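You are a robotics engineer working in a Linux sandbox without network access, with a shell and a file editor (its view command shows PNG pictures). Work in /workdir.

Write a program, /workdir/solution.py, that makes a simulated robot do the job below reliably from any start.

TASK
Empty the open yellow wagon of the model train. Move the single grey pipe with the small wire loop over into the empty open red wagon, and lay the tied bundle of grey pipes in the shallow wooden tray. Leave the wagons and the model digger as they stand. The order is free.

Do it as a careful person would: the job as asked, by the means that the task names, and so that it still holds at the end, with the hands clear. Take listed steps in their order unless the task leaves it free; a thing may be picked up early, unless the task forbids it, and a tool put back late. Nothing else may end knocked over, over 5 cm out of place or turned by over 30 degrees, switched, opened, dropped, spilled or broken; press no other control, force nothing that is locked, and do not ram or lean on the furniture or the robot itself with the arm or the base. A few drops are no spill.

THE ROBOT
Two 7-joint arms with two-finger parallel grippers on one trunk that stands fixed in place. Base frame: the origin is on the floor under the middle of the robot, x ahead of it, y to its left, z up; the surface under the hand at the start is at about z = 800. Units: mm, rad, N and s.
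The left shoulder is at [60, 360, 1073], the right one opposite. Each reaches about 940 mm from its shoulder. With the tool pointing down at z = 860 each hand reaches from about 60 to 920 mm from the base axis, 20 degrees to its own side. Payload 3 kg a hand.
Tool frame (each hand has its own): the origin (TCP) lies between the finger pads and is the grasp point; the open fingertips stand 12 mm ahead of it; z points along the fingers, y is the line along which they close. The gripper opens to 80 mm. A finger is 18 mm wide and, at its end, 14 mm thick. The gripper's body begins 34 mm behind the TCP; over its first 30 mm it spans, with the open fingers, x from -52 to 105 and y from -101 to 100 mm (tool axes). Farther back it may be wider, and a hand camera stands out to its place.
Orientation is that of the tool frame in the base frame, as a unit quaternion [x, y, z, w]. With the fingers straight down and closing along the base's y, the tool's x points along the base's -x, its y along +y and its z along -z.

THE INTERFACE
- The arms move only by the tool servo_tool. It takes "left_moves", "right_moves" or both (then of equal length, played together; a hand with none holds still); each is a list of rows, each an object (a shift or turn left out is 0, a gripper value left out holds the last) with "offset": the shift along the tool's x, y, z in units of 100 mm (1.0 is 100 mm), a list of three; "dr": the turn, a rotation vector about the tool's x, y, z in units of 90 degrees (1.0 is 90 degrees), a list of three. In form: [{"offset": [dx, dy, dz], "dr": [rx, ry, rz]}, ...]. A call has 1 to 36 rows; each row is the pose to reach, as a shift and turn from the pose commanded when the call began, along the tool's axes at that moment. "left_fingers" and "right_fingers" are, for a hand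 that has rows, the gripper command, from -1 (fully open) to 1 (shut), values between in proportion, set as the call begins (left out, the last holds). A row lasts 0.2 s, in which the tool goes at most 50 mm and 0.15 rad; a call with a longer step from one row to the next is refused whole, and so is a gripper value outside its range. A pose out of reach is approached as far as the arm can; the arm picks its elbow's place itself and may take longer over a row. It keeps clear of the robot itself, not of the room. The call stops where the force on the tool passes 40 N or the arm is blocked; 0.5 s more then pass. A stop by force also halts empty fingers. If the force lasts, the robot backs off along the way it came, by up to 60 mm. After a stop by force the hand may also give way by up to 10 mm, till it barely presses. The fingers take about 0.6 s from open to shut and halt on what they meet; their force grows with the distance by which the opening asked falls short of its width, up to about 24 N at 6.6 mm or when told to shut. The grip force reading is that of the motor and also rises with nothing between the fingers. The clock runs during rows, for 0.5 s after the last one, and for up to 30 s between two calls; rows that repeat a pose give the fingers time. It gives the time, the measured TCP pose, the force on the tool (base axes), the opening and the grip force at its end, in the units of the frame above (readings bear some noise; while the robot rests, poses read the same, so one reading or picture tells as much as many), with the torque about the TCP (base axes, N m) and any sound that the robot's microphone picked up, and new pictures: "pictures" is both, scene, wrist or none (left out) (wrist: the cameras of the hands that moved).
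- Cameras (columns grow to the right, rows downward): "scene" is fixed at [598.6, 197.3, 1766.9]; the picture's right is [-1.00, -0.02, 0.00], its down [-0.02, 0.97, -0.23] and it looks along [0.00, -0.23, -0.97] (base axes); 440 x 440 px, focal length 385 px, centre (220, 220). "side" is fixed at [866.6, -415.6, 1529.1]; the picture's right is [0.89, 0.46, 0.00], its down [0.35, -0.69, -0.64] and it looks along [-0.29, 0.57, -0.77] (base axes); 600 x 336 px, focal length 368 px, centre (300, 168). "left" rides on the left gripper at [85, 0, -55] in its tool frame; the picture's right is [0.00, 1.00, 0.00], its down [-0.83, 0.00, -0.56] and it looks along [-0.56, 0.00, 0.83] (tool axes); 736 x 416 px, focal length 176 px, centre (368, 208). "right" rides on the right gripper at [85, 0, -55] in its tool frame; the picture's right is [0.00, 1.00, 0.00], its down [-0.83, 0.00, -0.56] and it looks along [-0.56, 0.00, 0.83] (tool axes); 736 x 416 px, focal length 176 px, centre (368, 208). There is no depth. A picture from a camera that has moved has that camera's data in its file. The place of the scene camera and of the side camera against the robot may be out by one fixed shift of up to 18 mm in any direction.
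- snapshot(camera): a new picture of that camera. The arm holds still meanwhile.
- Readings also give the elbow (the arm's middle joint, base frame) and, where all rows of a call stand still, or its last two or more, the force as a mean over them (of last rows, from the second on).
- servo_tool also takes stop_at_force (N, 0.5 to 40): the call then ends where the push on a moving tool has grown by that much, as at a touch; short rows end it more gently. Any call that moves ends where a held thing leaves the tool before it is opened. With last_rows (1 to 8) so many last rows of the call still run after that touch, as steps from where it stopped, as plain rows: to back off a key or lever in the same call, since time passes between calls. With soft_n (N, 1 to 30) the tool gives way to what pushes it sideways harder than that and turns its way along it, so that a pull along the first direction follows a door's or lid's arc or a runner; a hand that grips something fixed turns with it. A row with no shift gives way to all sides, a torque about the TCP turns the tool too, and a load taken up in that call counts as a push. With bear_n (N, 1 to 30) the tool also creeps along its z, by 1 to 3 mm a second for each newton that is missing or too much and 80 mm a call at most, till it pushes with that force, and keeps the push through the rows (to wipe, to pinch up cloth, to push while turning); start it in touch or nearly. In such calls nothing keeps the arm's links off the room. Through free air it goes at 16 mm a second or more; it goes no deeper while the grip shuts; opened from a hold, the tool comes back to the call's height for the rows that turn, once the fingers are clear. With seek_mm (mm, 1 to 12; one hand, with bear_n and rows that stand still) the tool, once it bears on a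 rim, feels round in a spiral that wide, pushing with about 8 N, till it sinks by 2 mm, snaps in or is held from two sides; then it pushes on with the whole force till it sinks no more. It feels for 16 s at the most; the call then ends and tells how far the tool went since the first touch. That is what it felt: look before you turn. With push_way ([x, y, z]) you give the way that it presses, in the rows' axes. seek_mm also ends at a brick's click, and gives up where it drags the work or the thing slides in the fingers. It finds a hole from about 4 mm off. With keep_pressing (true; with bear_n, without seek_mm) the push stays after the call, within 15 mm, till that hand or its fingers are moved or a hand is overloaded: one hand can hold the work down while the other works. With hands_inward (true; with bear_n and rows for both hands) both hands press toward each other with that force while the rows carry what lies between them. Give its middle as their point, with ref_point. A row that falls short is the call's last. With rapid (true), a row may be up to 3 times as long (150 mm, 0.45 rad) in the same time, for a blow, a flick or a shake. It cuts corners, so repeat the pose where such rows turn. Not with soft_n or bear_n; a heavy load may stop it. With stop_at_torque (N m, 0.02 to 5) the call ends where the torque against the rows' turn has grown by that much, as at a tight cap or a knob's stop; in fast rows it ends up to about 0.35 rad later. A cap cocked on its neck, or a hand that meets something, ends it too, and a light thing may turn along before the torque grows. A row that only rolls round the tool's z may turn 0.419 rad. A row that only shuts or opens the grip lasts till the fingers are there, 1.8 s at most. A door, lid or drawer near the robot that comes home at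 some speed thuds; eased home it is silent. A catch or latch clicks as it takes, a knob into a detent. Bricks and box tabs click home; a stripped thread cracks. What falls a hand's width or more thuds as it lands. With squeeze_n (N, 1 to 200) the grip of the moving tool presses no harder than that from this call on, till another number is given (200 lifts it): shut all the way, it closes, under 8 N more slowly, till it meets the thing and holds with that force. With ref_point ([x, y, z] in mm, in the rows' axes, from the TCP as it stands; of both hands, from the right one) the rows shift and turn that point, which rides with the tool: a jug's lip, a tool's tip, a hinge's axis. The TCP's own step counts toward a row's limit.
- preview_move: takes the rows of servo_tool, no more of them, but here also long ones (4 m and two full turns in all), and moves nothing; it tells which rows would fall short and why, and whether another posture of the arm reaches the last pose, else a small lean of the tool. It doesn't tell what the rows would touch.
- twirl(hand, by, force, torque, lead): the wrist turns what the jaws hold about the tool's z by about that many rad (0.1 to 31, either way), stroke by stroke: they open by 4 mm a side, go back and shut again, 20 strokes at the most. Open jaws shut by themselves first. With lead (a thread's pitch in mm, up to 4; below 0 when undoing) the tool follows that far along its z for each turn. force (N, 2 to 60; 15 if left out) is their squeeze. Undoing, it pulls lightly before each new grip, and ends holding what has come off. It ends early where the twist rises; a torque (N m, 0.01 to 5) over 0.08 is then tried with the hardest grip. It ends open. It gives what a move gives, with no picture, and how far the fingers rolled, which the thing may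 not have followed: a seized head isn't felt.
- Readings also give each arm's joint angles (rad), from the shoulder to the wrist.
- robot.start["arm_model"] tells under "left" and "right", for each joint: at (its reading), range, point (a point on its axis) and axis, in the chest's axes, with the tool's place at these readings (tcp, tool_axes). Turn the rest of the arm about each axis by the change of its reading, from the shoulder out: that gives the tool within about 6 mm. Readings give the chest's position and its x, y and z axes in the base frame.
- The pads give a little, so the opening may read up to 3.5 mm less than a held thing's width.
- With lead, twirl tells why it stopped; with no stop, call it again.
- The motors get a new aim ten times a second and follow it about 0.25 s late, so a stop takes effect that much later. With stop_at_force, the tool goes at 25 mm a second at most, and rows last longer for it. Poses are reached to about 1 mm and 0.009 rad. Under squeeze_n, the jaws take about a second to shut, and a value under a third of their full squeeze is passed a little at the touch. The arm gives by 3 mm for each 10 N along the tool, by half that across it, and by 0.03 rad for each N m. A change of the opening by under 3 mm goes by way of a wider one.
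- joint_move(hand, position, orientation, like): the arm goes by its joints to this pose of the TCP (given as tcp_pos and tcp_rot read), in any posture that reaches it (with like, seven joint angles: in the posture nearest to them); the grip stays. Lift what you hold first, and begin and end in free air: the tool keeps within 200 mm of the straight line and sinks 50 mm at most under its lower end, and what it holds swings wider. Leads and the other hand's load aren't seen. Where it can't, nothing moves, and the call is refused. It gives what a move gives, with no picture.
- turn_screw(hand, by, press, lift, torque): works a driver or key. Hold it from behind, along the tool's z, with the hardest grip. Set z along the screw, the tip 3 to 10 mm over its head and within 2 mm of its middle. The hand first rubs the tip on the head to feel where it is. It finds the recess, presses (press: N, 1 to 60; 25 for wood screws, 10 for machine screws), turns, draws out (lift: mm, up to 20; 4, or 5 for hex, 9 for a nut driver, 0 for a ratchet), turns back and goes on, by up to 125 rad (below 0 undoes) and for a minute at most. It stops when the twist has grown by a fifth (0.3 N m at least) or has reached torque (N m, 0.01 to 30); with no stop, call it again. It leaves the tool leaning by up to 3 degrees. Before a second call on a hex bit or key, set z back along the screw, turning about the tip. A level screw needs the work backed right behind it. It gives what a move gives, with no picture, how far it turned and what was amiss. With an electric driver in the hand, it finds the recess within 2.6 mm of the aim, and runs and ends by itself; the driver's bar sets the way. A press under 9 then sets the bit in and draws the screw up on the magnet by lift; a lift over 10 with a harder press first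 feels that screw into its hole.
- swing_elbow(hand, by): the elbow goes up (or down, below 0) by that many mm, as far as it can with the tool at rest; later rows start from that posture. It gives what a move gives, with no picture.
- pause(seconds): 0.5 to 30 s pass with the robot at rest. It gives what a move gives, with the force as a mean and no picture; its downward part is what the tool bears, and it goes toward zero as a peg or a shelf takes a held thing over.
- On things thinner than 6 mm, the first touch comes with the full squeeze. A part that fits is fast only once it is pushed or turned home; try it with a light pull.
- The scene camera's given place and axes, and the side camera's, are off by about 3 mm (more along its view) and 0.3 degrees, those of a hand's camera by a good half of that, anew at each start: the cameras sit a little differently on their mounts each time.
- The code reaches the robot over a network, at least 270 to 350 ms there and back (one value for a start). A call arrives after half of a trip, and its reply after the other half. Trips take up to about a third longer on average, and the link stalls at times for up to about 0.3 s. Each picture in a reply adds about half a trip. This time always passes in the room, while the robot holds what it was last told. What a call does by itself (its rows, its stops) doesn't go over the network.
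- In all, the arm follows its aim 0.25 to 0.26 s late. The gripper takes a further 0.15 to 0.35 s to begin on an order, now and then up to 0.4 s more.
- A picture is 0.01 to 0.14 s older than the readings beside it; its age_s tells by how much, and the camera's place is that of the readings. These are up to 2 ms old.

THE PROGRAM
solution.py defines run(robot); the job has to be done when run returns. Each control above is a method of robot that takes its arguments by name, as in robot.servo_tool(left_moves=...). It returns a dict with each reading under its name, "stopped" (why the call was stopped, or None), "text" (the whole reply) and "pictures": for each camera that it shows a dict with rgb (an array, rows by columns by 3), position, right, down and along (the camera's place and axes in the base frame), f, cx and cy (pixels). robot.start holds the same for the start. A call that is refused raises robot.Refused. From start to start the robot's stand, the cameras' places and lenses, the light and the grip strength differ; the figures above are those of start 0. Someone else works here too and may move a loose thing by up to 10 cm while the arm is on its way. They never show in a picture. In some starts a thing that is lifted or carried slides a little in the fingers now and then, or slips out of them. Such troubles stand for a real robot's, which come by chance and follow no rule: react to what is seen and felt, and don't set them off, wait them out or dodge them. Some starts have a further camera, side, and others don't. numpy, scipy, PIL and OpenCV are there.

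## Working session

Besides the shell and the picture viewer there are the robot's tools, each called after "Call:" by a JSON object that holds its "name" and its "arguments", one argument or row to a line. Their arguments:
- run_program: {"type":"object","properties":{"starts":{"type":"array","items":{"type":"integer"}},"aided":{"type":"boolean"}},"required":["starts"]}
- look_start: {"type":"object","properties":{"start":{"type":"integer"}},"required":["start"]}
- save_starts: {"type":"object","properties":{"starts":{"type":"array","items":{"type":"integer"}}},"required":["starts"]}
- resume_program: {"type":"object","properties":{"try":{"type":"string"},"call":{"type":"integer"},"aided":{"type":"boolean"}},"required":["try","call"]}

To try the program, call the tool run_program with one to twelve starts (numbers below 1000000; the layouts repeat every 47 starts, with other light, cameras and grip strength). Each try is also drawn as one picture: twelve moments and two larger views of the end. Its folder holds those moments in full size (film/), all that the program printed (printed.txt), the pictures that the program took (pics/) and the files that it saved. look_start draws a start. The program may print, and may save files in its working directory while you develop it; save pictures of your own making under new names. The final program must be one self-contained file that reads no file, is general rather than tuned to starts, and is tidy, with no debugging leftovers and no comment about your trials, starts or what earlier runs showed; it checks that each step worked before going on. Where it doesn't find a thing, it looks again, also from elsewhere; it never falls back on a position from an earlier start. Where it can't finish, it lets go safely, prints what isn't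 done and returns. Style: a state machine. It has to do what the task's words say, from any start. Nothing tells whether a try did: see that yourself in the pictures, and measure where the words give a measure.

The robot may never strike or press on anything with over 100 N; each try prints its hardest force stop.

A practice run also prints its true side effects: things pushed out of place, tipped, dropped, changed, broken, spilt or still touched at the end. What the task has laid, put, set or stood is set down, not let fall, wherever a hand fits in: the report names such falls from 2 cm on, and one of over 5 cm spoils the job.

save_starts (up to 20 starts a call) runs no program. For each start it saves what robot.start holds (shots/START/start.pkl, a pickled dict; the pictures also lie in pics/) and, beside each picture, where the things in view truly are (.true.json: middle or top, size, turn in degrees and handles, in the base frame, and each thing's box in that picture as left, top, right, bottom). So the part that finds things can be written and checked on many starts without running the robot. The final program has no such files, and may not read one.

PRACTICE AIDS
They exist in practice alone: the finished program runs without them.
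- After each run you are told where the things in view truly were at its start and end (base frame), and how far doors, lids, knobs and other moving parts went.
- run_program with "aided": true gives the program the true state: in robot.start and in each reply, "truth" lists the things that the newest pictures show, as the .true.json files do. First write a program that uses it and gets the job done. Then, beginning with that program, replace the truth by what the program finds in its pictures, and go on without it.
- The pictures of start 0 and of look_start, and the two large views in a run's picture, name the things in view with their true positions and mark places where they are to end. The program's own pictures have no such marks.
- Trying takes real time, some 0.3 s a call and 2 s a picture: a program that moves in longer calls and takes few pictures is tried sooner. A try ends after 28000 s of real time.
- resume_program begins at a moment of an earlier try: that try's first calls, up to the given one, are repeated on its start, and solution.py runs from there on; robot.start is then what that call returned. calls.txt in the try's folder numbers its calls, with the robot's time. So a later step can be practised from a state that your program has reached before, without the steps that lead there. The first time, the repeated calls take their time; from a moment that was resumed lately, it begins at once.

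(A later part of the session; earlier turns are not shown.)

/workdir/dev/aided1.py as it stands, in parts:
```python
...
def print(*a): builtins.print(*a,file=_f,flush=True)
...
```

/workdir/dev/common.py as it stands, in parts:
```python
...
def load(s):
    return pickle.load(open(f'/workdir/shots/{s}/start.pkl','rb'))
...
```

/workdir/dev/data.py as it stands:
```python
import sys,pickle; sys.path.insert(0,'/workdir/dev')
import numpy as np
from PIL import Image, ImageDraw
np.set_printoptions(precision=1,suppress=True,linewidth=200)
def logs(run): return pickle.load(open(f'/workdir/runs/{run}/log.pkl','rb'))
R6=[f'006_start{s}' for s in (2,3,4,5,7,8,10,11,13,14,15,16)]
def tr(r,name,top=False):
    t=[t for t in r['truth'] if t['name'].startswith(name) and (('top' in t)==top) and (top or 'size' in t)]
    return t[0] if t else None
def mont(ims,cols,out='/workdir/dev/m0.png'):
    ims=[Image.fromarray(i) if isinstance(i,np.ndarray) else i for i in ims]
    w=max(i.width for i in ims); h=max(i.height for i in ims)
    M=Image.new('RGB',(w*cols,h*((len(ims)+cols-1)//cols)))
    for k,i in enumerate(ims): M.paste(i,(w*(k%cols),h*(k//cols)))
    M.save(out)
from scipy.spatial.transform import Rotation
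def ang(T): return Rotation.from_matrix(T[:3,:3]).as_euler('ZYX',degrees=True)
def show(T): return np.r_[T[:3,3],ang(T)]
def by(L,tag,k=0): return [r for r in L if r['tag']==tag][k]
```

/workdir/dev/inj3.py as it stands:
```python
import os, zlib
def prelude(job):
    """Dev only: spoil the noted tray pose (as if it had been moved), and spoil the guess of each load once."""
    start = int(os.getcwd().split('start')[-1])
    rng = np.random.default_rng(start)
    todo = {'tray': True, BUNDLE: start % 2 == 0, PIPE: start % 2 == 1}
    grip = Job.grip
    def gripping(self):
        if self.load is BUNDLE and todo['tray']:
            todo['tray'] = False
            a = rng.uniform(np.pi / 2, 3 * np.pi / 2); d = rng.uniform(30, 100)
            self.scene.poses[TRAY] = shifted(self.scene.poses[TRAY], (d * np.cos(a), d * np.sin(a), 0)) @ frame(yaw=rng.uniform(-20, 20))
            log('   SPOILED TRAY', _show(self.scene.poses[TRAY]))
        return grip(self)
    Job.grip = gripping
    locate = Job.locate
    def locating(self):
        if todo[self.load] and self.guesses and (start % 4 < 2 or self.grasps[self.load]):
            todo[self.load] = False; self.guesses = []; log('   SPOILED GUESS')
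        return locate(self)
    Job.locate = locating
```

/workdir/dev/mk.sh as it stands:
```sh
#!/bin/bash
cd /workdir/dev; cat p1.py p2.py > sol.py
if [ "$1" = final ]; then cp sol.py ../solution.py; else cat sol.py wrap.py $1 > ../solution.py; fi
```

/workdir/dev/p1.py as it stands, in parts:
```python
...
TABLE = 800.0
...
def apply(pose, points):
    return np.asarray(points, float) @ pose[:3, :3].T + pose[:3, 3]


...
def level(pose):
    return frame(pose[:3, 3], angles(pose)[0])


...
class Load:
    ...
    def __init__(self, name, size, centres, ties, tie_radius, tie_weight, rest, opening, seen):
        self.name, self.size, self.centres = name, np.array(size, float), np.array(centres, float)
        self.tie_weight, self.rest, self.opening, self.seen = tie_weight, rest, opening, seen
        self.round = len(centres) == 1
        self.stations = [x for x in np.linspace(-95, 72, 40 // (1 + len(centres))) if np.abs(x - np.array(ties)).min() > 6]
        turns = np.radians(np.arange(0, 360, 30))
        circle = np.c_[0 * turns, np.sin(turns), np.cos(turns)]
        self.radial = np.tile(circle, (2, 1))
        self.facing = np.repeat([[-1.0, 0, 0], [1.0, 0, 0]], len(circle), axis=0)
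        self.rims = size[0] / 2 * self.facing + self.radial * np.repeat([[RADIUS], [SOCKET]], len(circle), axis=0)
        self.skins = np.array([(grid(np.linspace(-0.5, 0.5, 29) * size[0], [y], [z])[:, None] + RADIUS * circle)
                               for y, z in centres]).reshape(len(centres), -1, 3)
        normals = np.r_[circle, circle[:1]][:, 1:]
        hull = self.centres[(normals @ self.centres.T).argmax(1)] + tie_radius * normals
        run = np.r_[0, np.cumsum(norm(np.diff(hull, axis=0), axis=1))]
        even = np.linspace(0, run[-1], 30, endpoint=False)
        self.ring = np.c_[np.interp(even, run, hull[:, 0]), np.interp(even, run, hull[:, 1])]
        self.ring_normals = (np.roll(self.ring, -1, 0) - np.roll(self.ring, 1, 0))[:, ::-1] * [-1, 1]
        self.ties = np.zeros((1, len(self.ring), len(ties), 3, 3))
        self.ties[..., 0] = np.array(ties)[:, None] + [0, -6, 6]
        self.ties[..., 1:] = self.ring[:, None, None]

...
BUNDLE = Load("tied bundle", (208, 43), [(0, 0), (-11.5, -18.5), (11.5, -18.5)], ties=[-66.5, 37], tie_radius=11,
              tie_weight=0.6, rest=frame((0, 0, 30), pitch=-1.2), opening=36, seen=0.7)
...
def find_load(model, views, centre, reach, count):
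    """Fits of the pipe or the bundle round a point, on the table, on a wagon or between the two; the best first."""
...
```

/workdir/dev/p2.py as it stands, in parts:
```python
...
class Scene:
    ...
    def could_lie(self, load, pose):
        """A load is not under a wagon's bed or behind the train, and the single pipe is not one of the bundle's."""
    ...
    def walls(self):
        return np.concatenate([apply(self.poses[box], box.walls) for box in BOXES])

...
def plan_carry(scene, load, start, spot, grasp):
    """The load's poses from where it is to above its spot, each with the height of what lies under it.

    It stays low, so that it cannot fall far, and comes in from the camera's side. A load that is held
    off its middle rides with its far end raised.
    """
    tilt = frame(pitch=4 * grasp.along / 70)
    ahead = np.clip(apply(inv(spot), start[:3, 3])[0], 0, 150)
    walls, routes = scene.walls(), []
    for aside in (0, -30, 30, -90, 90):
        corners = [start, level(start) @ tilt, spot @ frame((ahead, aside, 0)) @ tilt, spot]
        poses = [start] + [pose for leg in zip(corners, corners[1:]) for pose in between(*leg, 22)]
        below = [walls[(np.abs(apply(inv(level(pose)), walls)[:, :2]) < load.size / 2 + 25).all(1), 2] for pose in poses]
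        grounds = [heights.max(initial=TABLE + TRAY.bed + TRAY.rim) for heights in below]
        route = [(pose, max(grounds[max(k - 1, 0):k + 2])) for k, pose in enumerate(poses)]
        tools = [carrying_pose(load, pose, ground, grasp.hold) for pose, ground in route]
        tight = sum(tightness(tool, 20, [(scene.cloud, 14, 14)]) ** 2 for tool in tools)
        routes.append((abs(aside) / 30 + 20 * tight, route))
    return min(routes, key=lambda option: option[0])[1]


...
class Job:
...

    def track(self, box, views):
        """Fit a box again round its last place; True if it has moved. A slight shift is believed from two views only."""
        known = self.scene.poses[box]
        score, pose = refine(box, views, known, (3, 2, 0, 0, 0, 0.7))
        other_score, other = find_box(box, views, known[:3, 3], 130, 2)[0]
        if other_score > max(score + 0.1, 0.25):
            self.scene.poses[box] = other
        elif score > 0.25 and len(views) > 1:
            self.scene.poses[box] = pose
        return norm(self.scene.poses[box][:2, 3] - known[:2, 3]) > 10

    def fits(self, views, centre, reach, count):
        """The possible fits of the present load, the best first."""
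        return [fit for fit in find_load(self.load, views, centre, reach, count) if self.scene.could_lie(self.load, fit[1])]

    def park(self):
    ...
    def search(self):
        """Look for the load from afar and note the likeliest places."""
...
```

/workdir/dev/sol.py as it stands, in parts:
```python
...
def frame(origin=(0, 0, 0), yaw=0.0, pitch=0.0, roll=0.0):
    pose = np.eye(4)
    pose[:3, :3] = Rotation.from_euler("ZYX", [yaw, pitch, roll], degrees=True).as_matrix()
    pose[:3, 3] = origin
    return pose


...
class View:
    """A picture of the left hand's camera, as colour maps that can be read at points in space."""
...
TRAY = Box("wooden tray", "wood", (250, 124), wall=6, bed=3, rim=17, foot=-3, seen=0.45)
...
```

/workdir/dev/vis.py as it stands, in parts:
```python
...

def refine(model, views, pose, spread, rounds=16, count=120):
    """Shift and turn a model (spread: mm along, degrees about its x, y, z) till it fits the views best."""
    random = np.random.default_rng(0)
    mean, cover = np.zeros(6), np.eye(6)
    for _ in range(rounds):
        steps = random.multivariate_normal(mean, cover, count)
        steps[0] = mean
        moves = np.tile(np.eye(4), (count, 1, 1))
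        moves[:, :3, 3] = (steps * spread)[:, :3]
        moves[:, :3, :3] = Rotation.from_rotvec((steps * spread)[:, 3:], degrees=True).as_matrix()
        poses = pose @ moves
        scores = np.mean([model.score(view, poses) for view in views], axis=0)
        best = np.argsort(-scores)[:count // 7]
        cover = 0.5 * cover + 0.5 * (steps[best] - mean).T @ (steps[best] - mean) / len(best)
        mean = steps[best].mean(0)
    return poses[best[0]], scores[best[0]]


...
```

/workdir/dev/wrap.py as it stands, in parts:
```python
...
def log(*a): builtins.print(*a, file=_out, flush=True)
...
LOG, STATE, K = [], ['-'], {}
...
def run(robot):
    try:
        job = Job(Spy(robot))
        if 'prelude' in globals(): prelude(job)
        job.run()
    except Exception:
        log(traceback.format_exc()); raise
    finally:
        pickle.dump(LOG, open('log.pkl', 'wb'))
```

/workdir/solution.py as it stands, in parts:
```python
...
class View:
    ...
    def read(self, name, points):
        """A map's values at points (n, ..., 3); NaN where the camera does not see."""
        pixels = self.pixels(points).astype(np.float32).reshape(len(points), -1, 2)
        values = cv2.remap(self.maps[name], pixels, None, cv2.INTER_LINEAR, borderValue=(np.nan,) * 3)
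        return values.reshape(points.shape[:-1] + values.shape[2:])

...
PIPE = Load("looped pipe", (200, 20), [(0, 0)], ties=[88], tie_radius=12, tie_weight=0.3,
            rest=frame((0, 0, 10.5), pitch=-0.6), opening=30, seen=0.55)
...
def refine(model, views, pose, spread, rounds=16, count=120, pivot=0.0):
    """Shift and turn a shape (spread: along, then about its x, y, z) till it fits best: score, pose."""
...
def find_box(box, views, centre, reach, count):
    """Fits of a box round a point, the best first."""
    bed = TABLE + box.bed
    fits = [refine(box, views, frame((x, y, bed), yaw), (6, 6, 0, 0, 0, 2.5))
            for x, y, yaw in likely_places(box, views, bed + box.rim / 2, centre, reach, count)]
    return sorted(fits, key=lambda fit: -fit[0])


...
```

```bash
cd /workdir && grep -n "^[A-Z]\|find_box wood\|KNOWN\|TRUTH\|PRINT" runs/015_start14/out.txt | cut -c1-200 | head -90; echo; for d in runs/01[4-9]_start* runs/020*; do python3 - "$d" <<'E'
import sys,re
d=sys.argv[1]
try: T=[l for l in open(d+'/out.txt') if 'KNOWN' in l]
except Exception: sys.exit()
P=[list(map(float,re.search(r'woo\[([^\]]*)\]',l).group(1).split())) for l in T if 'woo' in l]
if len(P)>2 and max(abs(p[0]-P[1][0])+abs(p[1]-P[1][1]) for p in P[1:])>6: print(d,P[1],P[-1])
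E
done
```

```text
1:PARK 
3:      TRUTH pipe with the small wire loop [663.0, 245.0, 871.0] -90.0 0
4:      TRUTH tied bundle of pipes [627.0, 233.0, 872.0] -90.0 0
5:      TRUTH yellow wagon [644.0, 228.0, 840.0] -90.0 0
6:SURVEY 
11:    find_box wood [404.8 -96.9 -90.4] 0.74 0.74 0.74 0.43
12:   KNOWN yel[641.1 223.  -90. ] red[642.4 -74.7 -90. ] woo[404.8 -96.9 -90.4]
13:SCAN 
15:      TRUTH pipe tray [400.0, -100.0, 810.0] -90.0 0
16:      TRUTH red wagon [644.0, -75.0, 840.0] -90.0 0
31:CHOOSE 
36:    find_box wood [ 401.3 -103.7  -89.9] 0.61 0.45
37:   KNOWN yel[641.1 223.  -90. ] red[642.4 -74.7 -90. ] woo[ 401.4 -103.7  -89.9]
38:LOCATE tied bundle
45:   KNOWN yel[643.4 220.5 -89.4] red[642.4 -74.7 -90. ] woo[ 401.4 -103.7  -89.9] tie[626.9 229.6 882.  -90.   -1.2   0. ]
46:APPROACH tied bundle
50:GRIP tied bundle
54:CARRY tied bundle
56:      TRUTH tied bundle of pipes [627.0, 233.0, 905.0] -90.0 0
58:CARRY tied bundle
60:      TRUTH tied bundle of pipes [595.0, 206.0, 904.0] -90.0 1
62:CARRY tied bundle
64:      TRUTH tied bundle of pipes [532.0, 163.0, 820.0] -98.0 0
66:PRINT Trouble: the tied bundle slipped out of the fingers.
67:RECOVER tied bundle
69:CHOOSE tied bundle
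70:   KNOWN yel[643.4 220.5 -89.4] red[642.4 -74.7 -90. ] woo[ 401.4 -103.7  -89.9] tie[547.1 164.7 912.5  89.6   0.    0. ]
71:LOCATE tied bundle
78:   KNOWN yel[642.2 222.2 -90.1] red[642.4 -74.7 -90. ] woo[ 401.4 -103.7  -89.9] tie[531.9 158.5 831.5 -98.8  -2.8  -2.7]
79:APPROACH tied bundle
83:GRIP tied bundle
87:CARRY tied bundle
89:      TRUTH tied bundle of pipes [532.0, 164.0, 909.0] -98.0 0
91:CARRY tied bundle
93:      TRUTH tied bundle of pipes [500.0, 134.0, 862.0] -96.0 5
95:CARRY tied bundle
97:      TRUTH tied bundle of pipes [451.0, 93.0, 861.0] -93.0 4
99:CARRY tied bundle
101:      TRUTH tied bundle of pipes [401.0, 52.0, 861.0] -90.0 4
103:CARRY tied bundle
105:      TRUTH tied bundle of pipes [402.0, -14.0, 861.0] -90.0 3
107:CARRY tied bundle
109:      TRUTH tied bundle of pipes [402.0, -77.0, 860.0] -90.0 3
111:CARRY tied bundle
113:      TRUTH tied bundle of pipes [403.0, -100.0, 859.0] -90.0 3
115:    find_box wood [ 403.8 -124.3  -89.5] 0.24 0.24
116:LOWER tied bundle
118:      TRUTH tied bundle of pipes [401.0, -99.0, 835.0] -90.0 3
120:      TRUTH tied bundle of pipes [401.0, -101.0, 825.0] -89.0 2
122:      TRUTH tied bundle of pipes [401.0, -101.0, 824.0] -89.0 0
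124:   KNOWN yel[642.2 222.2 -90.1] red[642.4 -74.7 -90. ] woo[ 401.4 -103.7  -89.9] tie[ 401.3 -104.3  837.    90.1    0.3   -0.3]
125:CHOOSE tied bundle
126:   KNOWN yel[642.2 222.2 -90.1] red[642.4 -74.7 -90. ] woo[ 401.4 -103.7  -89.9] tie[ 401.3 -104.3  837.    90.1    0.3   -0.3]
127:LOCATE tied bundle
132:    find_box wood [ 401.2 -103.9  -88.8] 0.61 0.61
134:   KNOWN yel[642.2 222.2 -90.1] red[642.4 -74.7 -90. ] woo[ 401.2 -104.   -88.9] tie[ 400.6 -105.1  833.   -89.4   -1.2    0. ]
135:CHOOSE tied bundle
141:   KNOWN yel[642.2 222.2 -90.1] red[641.4 -80.9 -89.7] woo[ 401.2 -104.   -88.9] tie[ 400.6 -105.1  833.   -89.4   -1.2    0. ]
142:LOCATE looped pipe
149:   KNOWN yel[644.3 220.6 -89.6] red[641.4 -80.9 -89.7] woo[ 401.2 -104.   -88.9] tie[ 400.6 -105.1  833.   -89.4   -1.2    0. ] loo[663.1 240.2 862.5 -89.8  -0.6   0. ]
150:APPROACH looped pipe
154:GRIP looped pipe
158:      TRUTH pipe with the small wire loop [658.0, 244.0, 871.0] -86.0 0
161:      TRUTH pipe with the small wire loop [651.0, 244.0, 871.0] -90.0 1
162:CARRY looped pipe
164:      TRUTH pipe with the small wire loop [651.0, 245.0, 905.0] -90.0 1
167:CARRY looped pipe
169:      TRUTH pipe with the small wire loop [647.0, 204.0, 913.0] -90.0 6
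172:CARRY looped pipe
174:      TRUTH pipe with the small wire loop [640.0, 142.0, 914.0] -90.0 6
177:CARRY looped pipe
179:      TRUTH pipe with the small wire loop [632.0, 79.0, 912.0] -90.0 6
182:CARRY looped pipe
184:      TRUTH pipe with the small wire loop [633.0, 16.0, 910.0] -90.0 4
187:CARRY looped pipe
189:      TRUTH pipe with the small wire loop [632.0, -50.0, 908.0] -90.0 3
192:CARRY looped pipe
194:      TRUTH pipe with the small wire loop [633.0, -71.0, 906.0] -90.0 2
198:LOWER looped pipe
200:      TRUTH pipe with the small wire loop [635.0, -71.0, 885.0] -90.0 1
202:      TRUTH pipe with the small wire loop [635.0, -70.0, 871.0] -90.0 1
205:   KNOWN yel[644.3 220.6 -89.6] red[641.4 -80.9 -89.7] woo[ 401.2 -104.   -88.9] tie[ 400.6 -105.1  833.   -89.4   -1.2    0. ] loo[634.9 -74.4 861.9  90.3   0.2  -0. ]
206:CHOOSE looped pipe
207:   KNOWN yel[644.3 220.6 -89.6] red[641.4 -80.9 -89.7] woo[ 401.2 -104.   -88.9] tie[ 400.6 -105.1  833.   -89.4   -1.2    0. ] loo[634.9 -74.4 861.9  90.3   0.2  -0. ]
208:LOCATE looped pipe
216:   KNOWN yel[644.3 220.6 -89.6] red[641.1 -81.1 -89.9] woo[ 401.2 -104.   -88.9] tie[ 400.6 -105.1  833.   -89.4   -1.2    0. ] loo[634.7 -75.6 862.5 -89.6  -0.6   0. ]
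217:CHOOSE looped pipe
218:   KNOWN yel[644.3 220.6 -89.6] red[641.1 -81.1 -89.9] woo[ 401.2 -104.   -88.9] tie[ 400.6 -105.1  833.   -89.4   -1.2    0. ] loo[634.7 -75.6 862.5 -89.6  -0.6   0. ]
219:LOCATE tied bundle
224:    find_box wood [ 401.8 -104.   -89.6] 0.62 0.62

runs/020_start37 [450.5, -149.4, -90.0] [450.9, -149.2, -90.0]
runs/020_start38 [400.1, -149.6, -89.7] [400.1, -149.6, -89.4]
runs/020_start39 [450.7, -147.0, -89.7] [451.9, -147.0, -90.2]
```

```bash
cd /workdir/dev && python3 - <<'E'
s=open('p2.py').read()
a=s.index("    def track(self, box, views):"); b=s.index("    def fits(self")
s=s[:a]+'''    def track(self, box, views):
        """Fit a box again round its last place; True if it has moved. A single view has to show that clearly."""
        known = self.scene.poses[box]
        near = refine(box, views, known, (3, 2, 0, 0, 0, 0.7))
        far = find_box(box, views, known[:3, 3], 130, 2)[0]
        score, pose = far if far[0] > near[0] + 0.1 else near
        if score > 0.25 and (len(views) > 1 or score > box.score(views[0], known[None])[0] + 0.12):
            self.scene.poses[box] = pose
        return norm(self.scene.poses[box][:2, 3] - known[:2, 3]) > 10

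'''+s[b:]
open('p2.py','w').write(s)
t=open('inj3.py').read().replace("BUNDLE: start % 2 == 0, PIPE: start % 2 == 1","BUNDLE: False, PIPE: False"); open('inj3.py','w').write(t)
t=open('wrap.py').read().replace("pickle.dump(LOG, open('log.pkl', 'wb'))","import cv2 as _c\n        for r in LOG:\n            for p in r['pictures'].values(): p['png'] = _c.imencode('.png', p.pop('rgb'))[1]\n        pickle.dump(LOG, open('log.pkl', 'wb'))"); open('wrap.py','w').write(t)
t=open('data.py').read().replace("def logs(run): return pickle.load(open(f'/workdir/runs/{run}/log.pkl','rb'))","""def logs(run):
    import cv2
    L=pickle.load(open(f'/workdir/runs/{run}/log.pkl','rb'))
    for r in L:
        for p in r['pictures'].values():
            if 'png' in p: p['rgb']=cv2.imdecode(p.pop('png'),1)
    return L"""); open('data.py','w').write(t)
E
./mk.sh inj3.py && python3 -c "import ast;ast.parse(open('/workdir/solution.py').read())"
```

```text
(no output)
```

Call:
{"name": "run_program", "arguments": {
  "starts": [39,40,41,42],
  "aided": true
}}

```text
start 39: the program ran to its end; ended at 225 s after 112 calls; force stops 0; side effects: none; picture: runs/021_start39/film.png
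truly, at the start (base frame, mm): pipe with the small wire loop middle [713.0, 195.0, 871.0], turned -90.0 degrees; red wagon bed top [694.0, -126.0, 852.0], turned -90.0 degrees; tied bundle of pipes middle [677.0, 183.0, 872.0], turned -90.0 degrees; pipe tray top [450.0, -150.0, 803.0], turned -90.0 degrees; servo push rod middle [750.0, -132.0, 1043.0], turned to 0.0 degrees (shut 0.0, open 80.0); bucket link middle [720.0, -110.0, 1012.0], turned to 0.0 degrees (shut 0.0, open 80.0); bucket rocker middle [732.0, -113.0, 1019.0], turned to -0.0 degrees (shut 0.0, open 80.0); lifting hook middle [708.0, -107.0, 983.0], turned to -0.0 degrees (shut 0.0, open 70.0); digger coupler middle [727.0, -111.0, 996.0], turned to -0.0 degrees (shut 0.0, open 22.0); digger stick middle [771.0, -123.0, 1053.0], turned to -0.0 degrees (shut 0.0, open 28.0); brown digger bucket middle [731.0, -113.0, 969.0], turned -117.0 degrees; stick push rod middle [806.0, -130.0, 1073.0], turned to 0.0 degrees (shut 0.0, open 80.0); yellow wagon middle [694.0, 178.0, 840.0], turned -90.0 degrees; red wagon coupling loop middle [694.0, -272.0, 833.0], turned to -0.0 degrees (shut 0.0, open 50.0); digger boom middle [817.0, -134.0, 991.0], turned to 20.0 degrees (shut 0.0, open 24.0); red wagon first wheelset middle [694.0, -241.0, 823.0], turned to 0.0 degrees (shut 0.0, open 360.0)
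truly, at the end (base frame, mm): pipe with the small wire loop middle [687.0, -113.0, 871.0], turned -91.0 degrees; red wagon bed top [694.0, -127.0, 852.0], turned -90.0 degrees; tied bundle of pipes middle [451.0, -150.0, 824.0], turned -90.0 degrees; pipe tray top [450.0, -150.0, 803.0], turned -90.0 degrees; yellow wagon middle [694.0, 179.0, 840.0], turned -90.0 degrees; yellow wagon first wheelset middle [694.0, 63.0, 823.0], turned to -2.5 degrees (shut 0.0, open 360.0); yellow wagon third wheelset middle [694.0, 239.0, 823.0], turned to -2.5 degrees (shut 0.0, open 360.0); bucket link middle [720.0, -110.0, 1012.0], turned to 0.0 degrees (shut 0.0, open 80.0); bucket rocker middle [732.0, -113.0, 1019.0], turned to -0.0 degrees (shut 0.0, open 80.0); digger coupler middle [727.0, -111.0, 996.0], turned to -0.0 degrees (shut 0.0, open 22.0); brown digger bucket middle [731.0, -113.0, 969.0], turned -117.0 degrees; red wagon fourth wheelset middle [694.0, -13.0, 823.0], turned to 1.9 degrees (shut 0.0, open 360.0); servo push rod middle [750.0, -132.0, 1043.0], turned to 0.0 degrees (shut 0.0, open 80.0); model yard hut middle [791.0, 214.0, 875.0], turned -90.0 degrees; pipe tray middle [450.0, -150.0, 810.0], turned -90.0 degrees; green locomotive middle [694.0, -669.0, 871.0], turned -90.0 degrees
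truly, parts that move: servo push rod turns from 0 (shut) to 80 (open) degrees: 0 at the start, 0 to 0 on the way, 0 at the end; bucket link turns from 0 (shut) to 80 (open) degrees: 0 at the start, 0 to 0 on the way, 0 at the end; bucket rocker turns from 0 (shut) to 80 (open) degrees: -0 at the start, -0 to -0 on the way, -0 at the end; lifting hook turns from 0 (shut) to 70 (open) degrees: -0 at the start, -0 to -0 on the way, -0 at the end; digger coupler turns from 0 (shut) to 22 (open) degrees: -0 at the start, -0 to -0 on the way, -0 at the end; digger stick turns from 0 (shut) to 28 (open) degrees: -0 at the start, -0 to -0 on the way, -0 at the end; stick push rod turns from 0 (shut) to 80 (open) degrees: 0 at the start, 0 to 0 on the way, 0 at the end; red wagon coupling loop turns from 0 (shut) to 50 (open) degrees: -0 at the start, -0 to -0 on the way, -0 at the end

start 40: the program ran to its end; ended at 273 s after 125 calls; force stops 0; side effects: none; picture: runs/021_start40/film.png
truly, at the start (base frame, mm): pipe with the small wire loop middle [663.0, 195.0, 871.0], turned -90.0 degrees; red wagon bed top [644.0, -126.0, 852.0], turned -90.0 degrees; tied bundle of pipes middle [627.0, 183.0, 872.0], turned -90.0 degrees; pipe tray top [400.0, -150.0, 803.0], turned -90.0 degrees; bucket link middle [670.0, -110.0, 1012.0], turned to 0.0 degrees (shut 0.0, open 80.0); lifting hook middle [658.0, -107.0, 983.0], turned to -0.0 degrees (shut 0.0, open 70.0); bucket rocker middle [682.0, -113.0, 1019.0], turned to -0.0 degrees (shut 0.0, open 80.0); servo push rod middle [700.0, -132.0, 1043.0], turned to 0.0 degrees (shut 0.0, open 80.0); digger coupler middle [677.0, -111.0, 996.0], turned to -0.0 degrees (shut 0.0, open 22.0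); brown digger bucket middle [681.0, -113.0, 969.0], turned -117.0 degrees; digger stick middle [721.0, -123.0, 1053.0], turned to -0.0 degrees (shut 0.0, open 28.0); model yard hut middle [741.0, 214.0, 875.0], turned -90.0 degrees; stick push rod middle [756.0, -130.0, 1073.0], turned to 0.0 degrees (shut 0.0, open 80.0); stick servo horn middle [754.0, -131.0, 1048.0], turned to -0.0 degrees (shut 0.0, open 80.0); yellow wagon middle [644.0, 178.0, 840.0], turned -90.0 degrees; digger boom middle [767.0, -134.0, 991.0], turned to 20.0 degrees (shut 0.0, open 24.0)
truly, at the end (base frame, mm): pipe with the small wire loop middle [636.0, -118.0, 871.0], turned -90.0 degrees; red wagon bed top [644.0, -126.0, 852.0], turned -90.0 degrees; tied bundle of pipes middle [400.0, -151.0, 824.0], turned -90.0 degrees; pipe tray top [400.0, -149.0, 803.0], turned -90.0 degrees; yellow wagon middle [644.0, 178.0, 840.0], turned -90.0 degrees; yellow wagon first wheelset middle [644.0, 62.0, 823.0], turned to 0.4 degrees (shut 0.0, open 360.0); bucket link middle [670.0, -110.0, 1012.0], turned to 0.0 degrees (shut 0.0, open 80.0); bucket rocker middle [682.0, -113.0, 1019.0], turned to -0.0 degrees (shut 0.0, open 80.0); digger coupler middle [677.0, -111.0, 996.0], turned to -0.0 degrees (shut 0.0, open 22.0); brown digger bucket middle [681.0, -113.0, 969.0], turned -117.0 degrees; red wagon fourth wheelset middle [644.0, -12.0, 823.0], turned to -1.1 degrees (shut 0.0, open 360.0); model yard hut middle [741.0, 214.0, 875.0], turned -90.0 degrees; servo push rod middle [700.0, -132.0, 1043.0], turned to 0.0 degrees (shut 0.0, open 80.0); digger stick middle [721.0, -123.0, 1053.0], turned to -0.0 degrees (shut 0.0, open 28.0); green locomotive middle [644.0, -669.0, 871.0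], turned -90.0 degrees; green locomotive first wheelset middle [644.0, -628.0, 823.0], turned to -0.0 degrees (shut 0.0, open 360.0)
truly, parts that move: bucket link turns from 0 (shut) to 80 (open) degrees: 0 at the start, 0 to 0 on the way, 0 at the end; lifting hook turns from 0 (shut) to 70 (open) degrees: -0 at the start, -0 to -0 on the way, -0 at the end; bucket rocker turns from 0 (shut) to 80 (open) degrees: -0 at the start, -0 to -0 on the way, -0 at the end; servo push rod turns from 0 (shut) to 80 (open) degrees: 0 at the start, 0 to 0 on the way, 0 at the end; digger coupler turns from 0 (shut) to 22 (open) degrees: -0 at the start, -0 to -0 on the way, -0 at the end; digger stick turns from 0 (shut) to 28 (open) degrees: -0 at the start, -0 to -0 on the way, -0 at the end; stick push rod turns from 0 (shut) to 80 (open) degrees: 0 at the start, 0 to 0 on the way, 0 at the end; stick servo horn turns from 0 (shut) to 80 (open) degrees: -0 at the start, -0 to -0 on the way, -0 at the end

start 41: the program ran to its end; ended at 253 s after 122 calls; force stops 0; side effects: none; picture: runs/021_start41/film.png
truly, at the start (base frame, mm): pipe with the small wire loop middle [713.0, 195.0, 871.0], turned -90.0 degrees; red wagon bed top [694.0, -126.0, 852.0], turned -90.0 degrees; tied bundle of pipes middle [677.0, 183.0, 872.0], turned -90.0 degrees; pipe tray top [450.0, -150.0, 803.0], turned -90.0 degrees; bucket link middle [720.0, -110.0, 1012.0], turned to 0.0 degrees (shut 0.0, open 80.0); servo push rod middle [750.0, -132.0, 1043.0], turned to 0.0 degrees (shut 0.0, open 80.0); bucket rocker middle [732.0, -113.0, 1019.0], turned to -0.0 degrees (shut 0.0, open 80.0); lifting hook middle [708.0, -107.0, 983.0], turned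 to -0.0 degrees (shut 0.0, open 70.0); digger coupler middle [727.0, -111.0, 996.0], turned to -0.0 degrees (shut 0.0, open 22.0); digger stick middle [771.0, -123.0, 1053.0], turned to -0.0 degrees (shut 0.0, open 28.0); brown digger bucket middle [731.0, -113.0, 969.0], turned -117.0 degrees; stick push rod middle [806.0, -130.0, 1073.0], turned to 0.0 degrees (shut 0.0, open 80.0); digger boom middle [817.0, -134.0, 991.0], turned to 20.0 degrees (shut 0.0, open 24.0); red wagon middle [694.0, -125.0, 840.0], turned -90.0 degrees; red wagon second wheelset middle [694.0, -188.0, 823.0], turned to 0.0 degrees (shut 0.0, open 360.0); red wagon coupling loop middle [694.0, -272.0, 833.0], turned to -0.0 degrees (shut 0.0, open 50.0)
truly, at the end (base frame, mm): pipe with the small wire loop middle [684.0, -116.0, 871.0], turned -90.0 degrees; red wagon bed top [694.0, -126.0, 852.0], turned -90.0 degrees; tied bundle of pipes middle [456.0, -150.0, 824.0], turned -90.0 degrees; pipe tray top [450.0, -150.0, 803.0], turned -90.0 degrees; yellow wagon middle [694.0, 178.0, 840.0], turned -90.0 degrees; yellow wagon first wheelset middle [694.0, 62.0, 823.0], turned to 1.9 degrees (shut 0.0, open 360.0); yellow wagon coupling loop middle [694.0, 31.0, 833.0], turned to -0.0 degrees (shut 0.0, open 50.0); bucket link middle [720.0, -110.0, 1012.0], turned to 0.0 degrees (shut 0.0, open 80.0); bucket rocker middle [732.0, -113.0, 1019.0], turned to -0.0 degrees (shut 0.0, open 80.0); digger coupler middle [727.0, -111.0, 996.0], turned to -0.0 degrees (shut 0.0, open 22.0); brown digger bucket middle [731.0, -113.0, 969.0], turned -117.0 degrees; red wagon fourth wheelset middle [694.0, -12.0, 823.0], turned to 0.2 degrees (shut 0.0, open 360.0); servo push rod middle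 [750.0, -132.0, 1043.0], turned to 0.0 degrees (shut 0.0, open 80.0); pipe tray middle [450.0, -150.0, 810.0], turned -90.0 degrees; model yard hut middle [791.0, 214.0, 875.0], turned -90.0 degrees; digger stick middle [771.0, -123.0, 1053.0], turned to -0.0 degrees (shut 0.0, open 28.0)
truly, parts that move: bucket link turns from 0 (shut) to 80 (open) degrees: 0 at the start, 0 to 0 on the way, 0 at the end; servo push rod turns from 0 (shut) to 80 (open) degrees: 0 at the start, 0 to 0 on the way, 0 at the end; bucket rocker turns from 0 (shut) to 80 (open) degrees: -0 at the start, -0 to -0 on the way, -0 at the end; lifting hook turns from 0 (shut) to 70 (open) degrees: -0 at the start, -0 to -0 on the way, -0 at the end; digger coupler turns from 0 (shut) to 22 (open) degrees: -0 at the start, -0 to -0 on the way, -0 at the end; digger stick turns from 0 (shut) to 28 (open) degrees: -0 at the start, -0 to -0 on the way, -0 at the end; stick push rod turns from 0 (shut) to 80 (open) degrees: 0 at the start, 0 to 0 on the way, 0 at the end; digger boom turns from 0 (shut) to 24 (open) degrees: 20 at the start, 20 to 20 on the way, 20 at the end

start 42: the program ran to its end; ended at 262 s after 123 calls; force stops 0; side effects: none; picture: runs/021_start42/film.png
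truly, at the start (base frame, mm): pipe with the small wire loop middle [663.0, 195.0, 871.0], turned -90.0 degrees; red wagon bed top [644.0, -126.0, 852.0], turned -90.0 degrees; tied bundle of pipes middle [627.0, 183.0, 872.0], turned -90.0 degrees; pipe tray top [400.0, -150.0, 803.0], turned -90.0 degrees; lifting hook middle [658.0, -107.0, 983.0], turned to -0.0 degrees (shut 0.0, open 70.0); bucket link middle [670.0, -110.0, 1012.0], turned to 0.0 degrees (shut 0.0, open 80.0); digger coupler middle [677.0, -111.0, 996.0], turned to -0.0 degrees (shut 0.0, open 22.0); brown digger bucket middle [681.0, -113.0, 969.0], turned -117.0 degrees; bucket rocker middle [682.0, -113.0, 1019.0], turned to -0.0 degrees (shut 0.0, open 80.0); servo push rod middle [700.0, -132.0, 1043.0], turned to 0.0 degrees (shut 0.0, open 80.0); digger stick middle [721.0, -123.0, 1053.0], turned to -0.0 degrees (shut 0.0, open 28.0); red wagon middle [644.0, -125.0, 840.0], turned -90.0 degrees; stick servo horn middle [754.0, -131.0, 1048.0], turned to -0.0 degrees (shut 0.0, open 80.0); digger boom middle [767.0, -134.0, 991.0], turned to 20.0 degrees (shut 0.0, open 24.0); stick push rod middle [756.0, -130.0, 1073.0], turned to 0.0 degrees (shut 0.0, open 80.0); red wagon coupling loop middle [644.0, -271.0, 833.0], turned to -0.0 degrees (shut 0.0, open 50.0)
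truly, at the end (base frame, mm): pipe with the small wire loop middle [635.0, -117.0, 871.0], turned -90.0 degrees; red wagon bed top [644.0, -127.0, 852.0], turned -90.0 degrees; tied bundle of pipes middle [400.0, -150.0, 824.0], turned -90.0 degrees; pipe tray top [400.0, -150.0, 803.0], turned -90.0 degrees; yellow wagon middle [644.0, 178.0, 840.0], turned -90.0 degrees; yellow wagon first wheelset middle [644.0, 62.0, 823.0], turned to 0.3 degrees (shut 0.0, open 360.0); yellow wagon coupling loop middle [644.0, 31.0, 833.0], turned to -0.0 degrees (shut 0.0, open 50.0); bucket link middle [670.0, -110.0, 1012.0], turned to 0.0 degrees (shut 0.0, open 80.0); bucket rocker middle [682.0, -113.0, 1019.0], turned to -0.0 degrees (shut 0.0, open 80.0); digger coupler middle [677.0, -111.0, 996.0], turned to -0.0 degrees (shut 0.0, open 22.0); brown digger bucket middle [681.0, -113.0, 969.0], turned -117.0 degrees; red wagon fourth wheelset middle [644.0, -13.0, 823.0], turned to 1.9 degrees (shut 0.0, open 360.0); model yard hut middle [741.0, 214.0, 875.0], turned -90.0 degrees; servo push rod middle [700.0, -132.0, 1043.0], turned to 0.0 degrees (shut 0.0, open 80.0); digger stick middle [721.0, -123.0, 1053.0], turned to -0.0 degrees (shut 0.0, open 28.0); green locomotive middle [644.0, -669.0, 871.0], turned -90.0 degrees
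truly, parts that move: lifting hook turns from 0 (shut) to 70 (open) degrees: -0 at the start, -0 to -0 on the way, -0 at the end; bucket link turns from 0 (shut) to 80 (open) degrees: 0 at the start, 0 to 0 on the way, 0 at the end; digger coupler turns from 0 (shut) to 22 (open) degrees: -0 at the start, -0 to -0 on the way, -0 at the end; bucket rocker turns from 0 (shut) to 80 (open) degrees: -0 at the start, -0 to -0 on the way, -0 at the end; servo push rod turns from 0 (shut) to 80 (open) degrees: 0 at the start, 0 to 0 on the way, 0 at the end; digger stick turns from 0 (shut) to 28 (open) degrees: -0 at the start, -0 to -0 on the way, -0 at the end; stick servo horn turns from 0 (shut) to 80 (open) degrees: -0 at the start, -0 to -0 on the way, -0 at the end; digger boom turns from 0 (shut) to 24 (open) degrees: 20 at the start, 20 to 20 on the way, 20 at the end
```

```bash
cd /workdir/dev && python3 summ.py 021; for s in 39 40 41 42; do echo == $s; grep -n "SPOILED\|find_box wood\|Trouble\|SEARCH" ../runs/021_start$s/out.txt | cut -c1-150; done; ./mk.sh final; awk 'length>120{print FILENAME": "FNR": "length}' sol.py; python3 -m pyflakes sol.py 2>&1 | head; python3 - <<'E'
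import ast,re,collections
src=open('/workdir/dev/sol.py').read(); t=ast.parse(src)
names=collections.Counter(re.findall(r'[A-Za-z_]\w*',src))
for n in ast.walk(t):
    if isinstance(n,(ast.FunctionDef,ast.ClassDef)) and names[n.name]<2: print('unused',n.name)
    if isinstance(n,ast.Name) and isinstance(n.ctx,ast.Store) and names[n.id]<2: print('unused',n.id)
    if isinstance(n,ast.arg) and names[n.arg]<2: print('unused',n.arg)
    if isinstance(n,ast.Attribute) and isinstance(n.ctx,ast.Store) and len(re.findall(r'\.'+n.attr+r'\b',src))<2: print('unused attr',n.attr)
E
grep -n "pivot" sol.py
```

```text
021_start39 Su Sc |b: L A G c12 D L |p: L A G c7 D L |b: L W 
    load 1.31 1.25 1.22 0.98 1.23 | roll 0 | sag 0.75 | cloud 2875 |
021_start40 Su Sc |b: L A G c10 D L A G c3 D L |p: L A G c7 D L |b: L W 
    load 1.25 1.14 1.18 1.16 0.99 1.16 | roll 0 | sag 2.0 | cloud 3277 | [84 0 6 0 14 180] spot [11 8] 
021_start41 Su Sc |b: L A G c9 D L A G c3 D L |p: L A G c7 D L |b: L W 
    load 1.32 1.18 1.18 1.21 1.00 1.17 | roll 0 | sag 2.25 | cloud 3127 |
021_start42 Su Sc |b: L A G c10 D L A G c3 D L |p: L A G c7 D L |b: L W 
    load 1.26 1.18 1.17 1.14 0.92 1.18 | roll 0 | sag 1.0 | cloud 2871 |
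== 39
12:    find_box wood [ 445.4 -151.3  -90. ] 0.77 0.77 0.77 0.77
36:    find_box wood [ 450.5 -147.3  -89.5] 0.65 0.64
50:   SPOILED TRAY [ 382.9 -147.7  803.  -104.1    0.     0. ]
94:    find_box wood [ 451.2 -146.   -90.2] 0.33 0.25
106:    find_box wood [ 450.2 -109.9  -89.7] 0.36 0.36
122:    find_box wood [ 451.5 -146.8  -90. ] 0.71 0.32
220:    find_box wood [ 451.3 -146.8  -90. ] 0.70 0.33
== 40
11:    find_box wood [ 400.2 -152.3  -89.8] 0.78 0.78 0.77 0.77
36:    find_box wood [ 400.3 -150.8  -89.8] 0.81 0.81
50:   SPOILED TRAY [ 341.3 -202.8  803.   -72.1    0.     0. ]
97:    find_box wood [ 399.7 -148.9  -89.7] 0.25 0.25
111:    find_box wood [ 400.2 -150.7  -89.4] 0.42 0.42
137:    find_box wood [ 399.9 -149.6  -89.9] 0.40 0.40
153:    find_box wood [ 400.7 -149.8  -90.1] 0.73 0.34
247:    find_box wood [ 400.2 -149.7  -90.1] 0.72 0.34
== 41
12:    find_box wood [ 446.6 -146.7  -89.8] 0.71 0.71 0.70 0.34
36:    find_box wood [ 450.4 -149.   -89.9] 0.69 0.69
50:   SPOILED TRAY [ 438.4 -231.9  803.  -104.9    0.     0. ]
93:    find_box wood [ 450.6 -146.6  -90.4] 0.33 0.24
108:    find_box wood [ 452.6 -151.1  -89.6] 0.36 0.26
132:    find_box wood [ 450.3 -112.1  -90.1] 0.31 0.31
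149:    find_box wood [ 451.2 -148.9  -89.7] 0.65 0.34
244:    find_box wood [ 451.3 -150.8  -89.8] 0.65 0.35
== 42
11:    find_box wood [ 401.4 -149.3  -89.8] 0.78 0.78 0.78 0.78
36:    find_box wood [ 400.7 -149.   -89.6] 0.78 0.78
50:   SPOILED TRAY [ 361.2 -195.1  803.   -75.2    0.     0. ]
97:    find_box wood [ 398.7 -162.5  -90. ] 0.22 0.19
111:    find_box wood [ 399.6 -149.2  -90.4] 0.40 0.18
135:    find_box wood [ 400.5 -145.7  -89.7] 0.37 0.37
151:    find_box wood [ 401.  -147.5  -89.6] 0.74 0.35
246:    find_box wood [ 400.8 -147.4  -89.5] 0.71 0.71
sol.py: 207: 123
sol.py: 616: 121
sol.py: 762: 124
python3.13: No module named pyflakes
283:def refine(model, views, pose, spread, rounds=16, count=120, pivot=0.0):
293:        poses = pose @ frame((pivot, 0, 0)) @ moves @ frame((-pivot, 0, 0))
892:            pivot = frame((self.grasp.along, 0, 0))
893:            self.hold = pivot @ frame(pitch=sag(view, held, self.grasp.along)) @ inv(pivot) @ self.grasp.hold
```

```bash
cd /workdir/dev && ls -la ../runs/021*/log.pkl && cat > t25.py <<'E'
from data import *
import sol as S, re
ims=[]
for run in ['021_start39','021_start40','021_start41','021_start42']:
    L=logs(run); cal=S.View(L[0]).calibration
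    groups=[]; prev=None
    for r in L:
        if r['tag']=='carry':
            if prev!='carry': groups.append([])
            groups[-1].append(r)
        prev=r['tag']
    T=open(f'/workdir/runs/{run}/out.txt').read()
    sp=list(map(float,re.search(r'SPOILED TRAY \[([^\]]*)\]',T).group(1).split())); known=S.frame(sp[:3],sp[3])
    x,y,a=map(float,re.findall(r'woo\[([^\]]*)\]',T)[-1].split()); true=S.frame((x,y,803),a)
    g=groups[0]; k=min(range(len(g)),key=lambda i:np.linalg.norm(np.array(g[i]['left_tcp_pos'][:2])-sp[:2]))
    V=[S.View(r,cal) for r in g[:k+1]]; box=S.TRAY
    ims.append(g[k]['pictures']['left']['rgb'])
    for name,vs in (('last',V[-1:]),('2',V[-2:]),('3',V[-3:]),('4',V[-4:])):
        near=S.refine(box,vs,known,(3,2,0,0,0,0.7)); far=S.find_box(box,vs,known[:3,3],130,2)[0]
        sc=lambda p:np.mean([box.score(v,p[None])[0] for v in vs])
        print(run,name,f'known {sc(known):.2f} true {sc(true):.2f} near {near[0]:.2f} {(near[1]-true)[:2,3]} far {far[0]:.2f} {(far[1]-true)[:2,3]}',flush=True)
mont(ims,2)
E
python3 t25.py
```

```text
-rw-r--r-- 1 agent agent 19396972 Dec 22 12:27 ../runs/021_start39/log.pkl
-rw-r--r-- 1 agent agent 18266246 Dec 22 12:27 ../runs/021_start40/log.pkl
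-rw-r--r-- 1 agent agent 20348394 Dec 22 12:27 ../runs/021_start41/log.pkl
-rw-r--r-- 1 agent agent 18613868 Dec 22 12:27 ../runs/021_start42/log.pkl
021_start39 last known -0.02 true 0.33 near 0.00 [-58.   -3.6] far 0.33 [-0.1  1. ]
021_start39 2 known -0.02 true 0.39 near 0.03 [-53.4  14.8] far 0.39 [-0.2 -0.5]
021_start39 3 known -0.01 true 0.38 near 0.04 [-58.2  12.5] far 0.24 [34.7 -3.9]
021_start39 4 known -0.01 true 0.32 near 0.04 [-37.3  12.8] far 0.33 [-0.2 -0.7]
021_start40 last known -0.02 true 0.24 near 0.01 [-52.6 -47.8] far 0.25 [-0.4  0.6]
021_start40 2 known -0.02 true 0.33 near 0.01 [-43.5 -27.5] far 0.36 [-0.5 -1.4]
021_start40 3 known -0.02 true 0.35 near 0.07 [-27.3  -7.4] far 0.38 [-0.5 -1.4]
021_start40 4 known -0.03 true 0.36 near 0.00 [-36.9 -55.6] far 0.38 [-0.3 -1.5]
021_start41 last known 0.07 true 0.25 near 0.21 [ -3.7 -81.6] far 0.33 [-0.8  4.1]
021_start41 2 known 0.07 true 0.26 near 0.23 [ -0.9 -61.2] far 0.32 [-0.7  5.1]
021_start41 3 known 0.06 true 0.26 near 0.20 [ -1.1 -49.1] far 0.30 [-0.7  2.4]
021_start41 4 known 0.04 true 0.24 near 0.17 [ -1.1 -48.3] far 0.28 [0.4 2.3]
021_start42 last known 0.00 true 0.17 near 0.00 [-36.2 -51.3] far 0.22 [ -2.3 -15. ]
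021_start42 2 known 0.00 true 0.20 near 0.01 [-37.  -47.4] far 0.27 [-1.9 -1.9]
021_start42 3 known 0.00 true 0.21 near 0.01 [-37.3 -47.1] far 0.28 [-2.1 -2.4]
021_start42 4 known 0.00 true 0.23 near 0.00 [-36.6 -49.9] far 0.29 [-2.1 -2.2]
```

View /workdir/dev/m0.png

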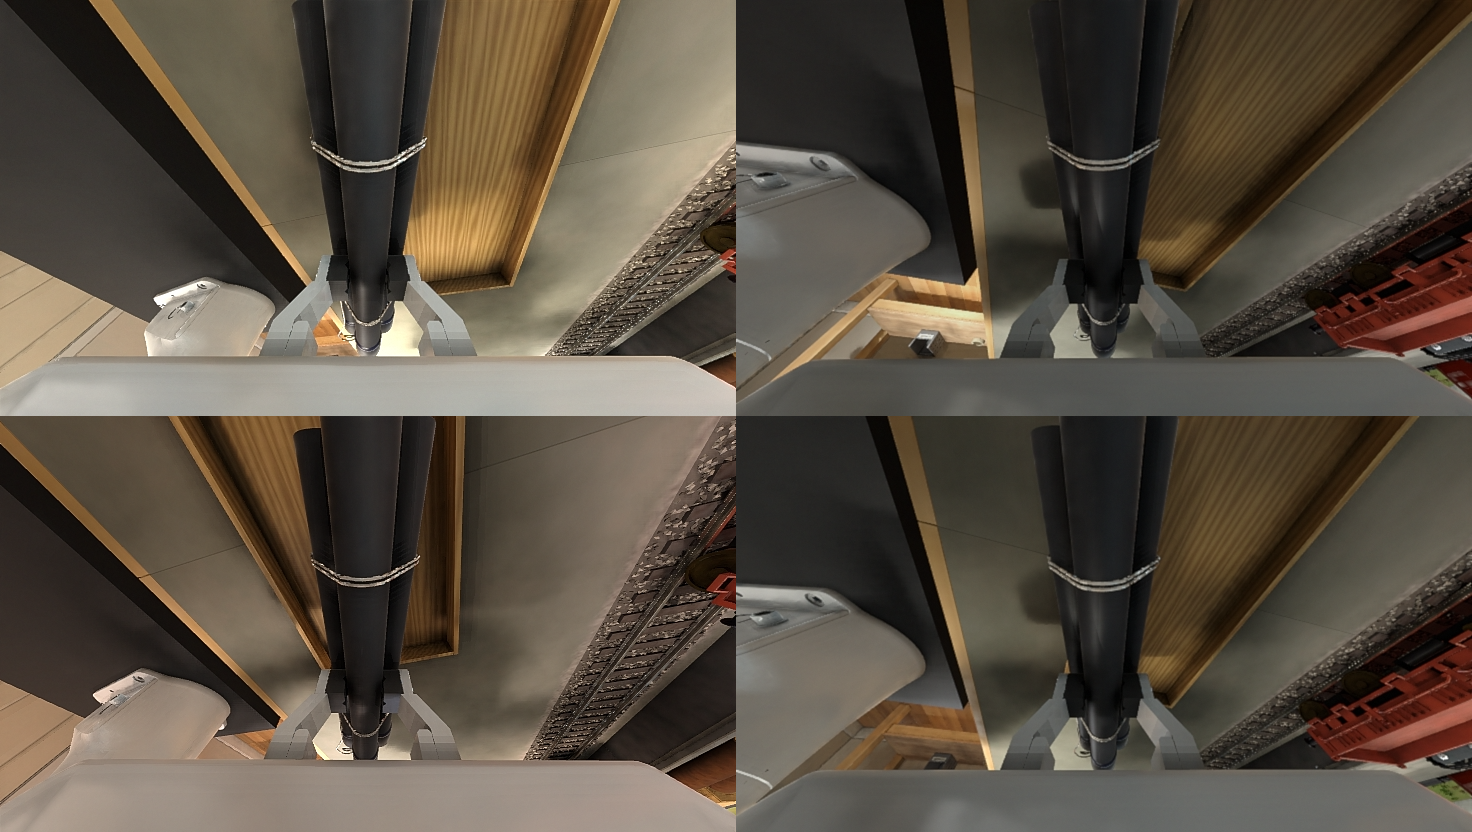

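```bash
cd /workdir/dev && python3 - <<'E'
def edit(f,pairs):
    s=open(f).read()
    for a,b in pairs:
        assert s.count(a)==1,(a,s.count(a)); s=s.replace(a,b)
    open(f,'w').write(s)
edit('p2.py',[
("""        score, pose = far if far[0] > near[0] + 0.1 else near
        if score > 0.25 and (len(views) > 1 or score > box.score(views[0], known[None])[0] + 0.12):
""","""        score, pose = far if far[0] > near[0] + 0.06 else near
        needed = 0.25 if len(views) > 1 else max(box.score(views[0], known[None])[0], 0.06) + 0.12
        if score > needed:
"""),
("""        below = [walls[(np.abs(apply(inv(level(pose)), walls)[:, :2]) < load.size / 2 + 25).all(1), 2] for pose in poses]
        grounds = [heights.max(initial=TABLE + TRAY.bed + TRAY.rim) for heights in below]
""","""        below = [(np.abs(apply(inv(level(pose)), walls)[:, :2]) < load.size / 2 + 25).all(1) for pose in poses]
        grounds = [walls[near, 2].max(initial=TABLE + TRAY.bed + TRAY.rim) for near in below]
"""),
("""        return [fit for fit in find_load(self.load, views, centre, reach, count) if self.scene.could_lie(self.load, fit[1])]
""","""        fits = find_load(self.load, views, centre, reach, count)
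        return [(score, pose) for score, pose in fits if self.scene.could_lie(self.load, pose)]
"""),
])
edit('p1.py',[
("""        self.stations = [x for x in np.linspace(-95, 72, 40 // (1 + len(centres))) if np.abs(x - np.array(ties)).min() > 6]
""","""        stations = np.linspace(-95, 72, 40 // (1 + len(centres)))
        self.stations = stations[np.abs(stations[:, None] - ties).min(1) > 6]
"""),
("rounds=16, count=120, pivot=0.0):","rounds=16, count=120):"),
("poses = pose @ frame((pivot, 0, 0)) @ moves @ frame((-pivot, 0, 0))","poses = pose @ moves"),
])
E
./mk.sh inj3.py && awk 'length>120{print FILENAME": "FNR": "length}' sol.py; python3 -c "import sol; print(sol.PIPE.stations, sol.BUNDLE.stations)"
```

```text
[-95.         -86.21052632 -77.42105263 -68.63157895 -59.84210526
 -51.05263158 -42.26315789 -33.47368421 -24.68421053 -15.89473684
  -7.10526316   1.68421053  10.47368421  19.26315789  28.05263158
  36.84210526  45.63157895  54.42105263  63.21052632  72.        ] [-95.         -76.44444444 -57.88888889 -39.33333333 -20.77777778
  -2.22222222  16.33333333  53.44444444  72.        ]
```

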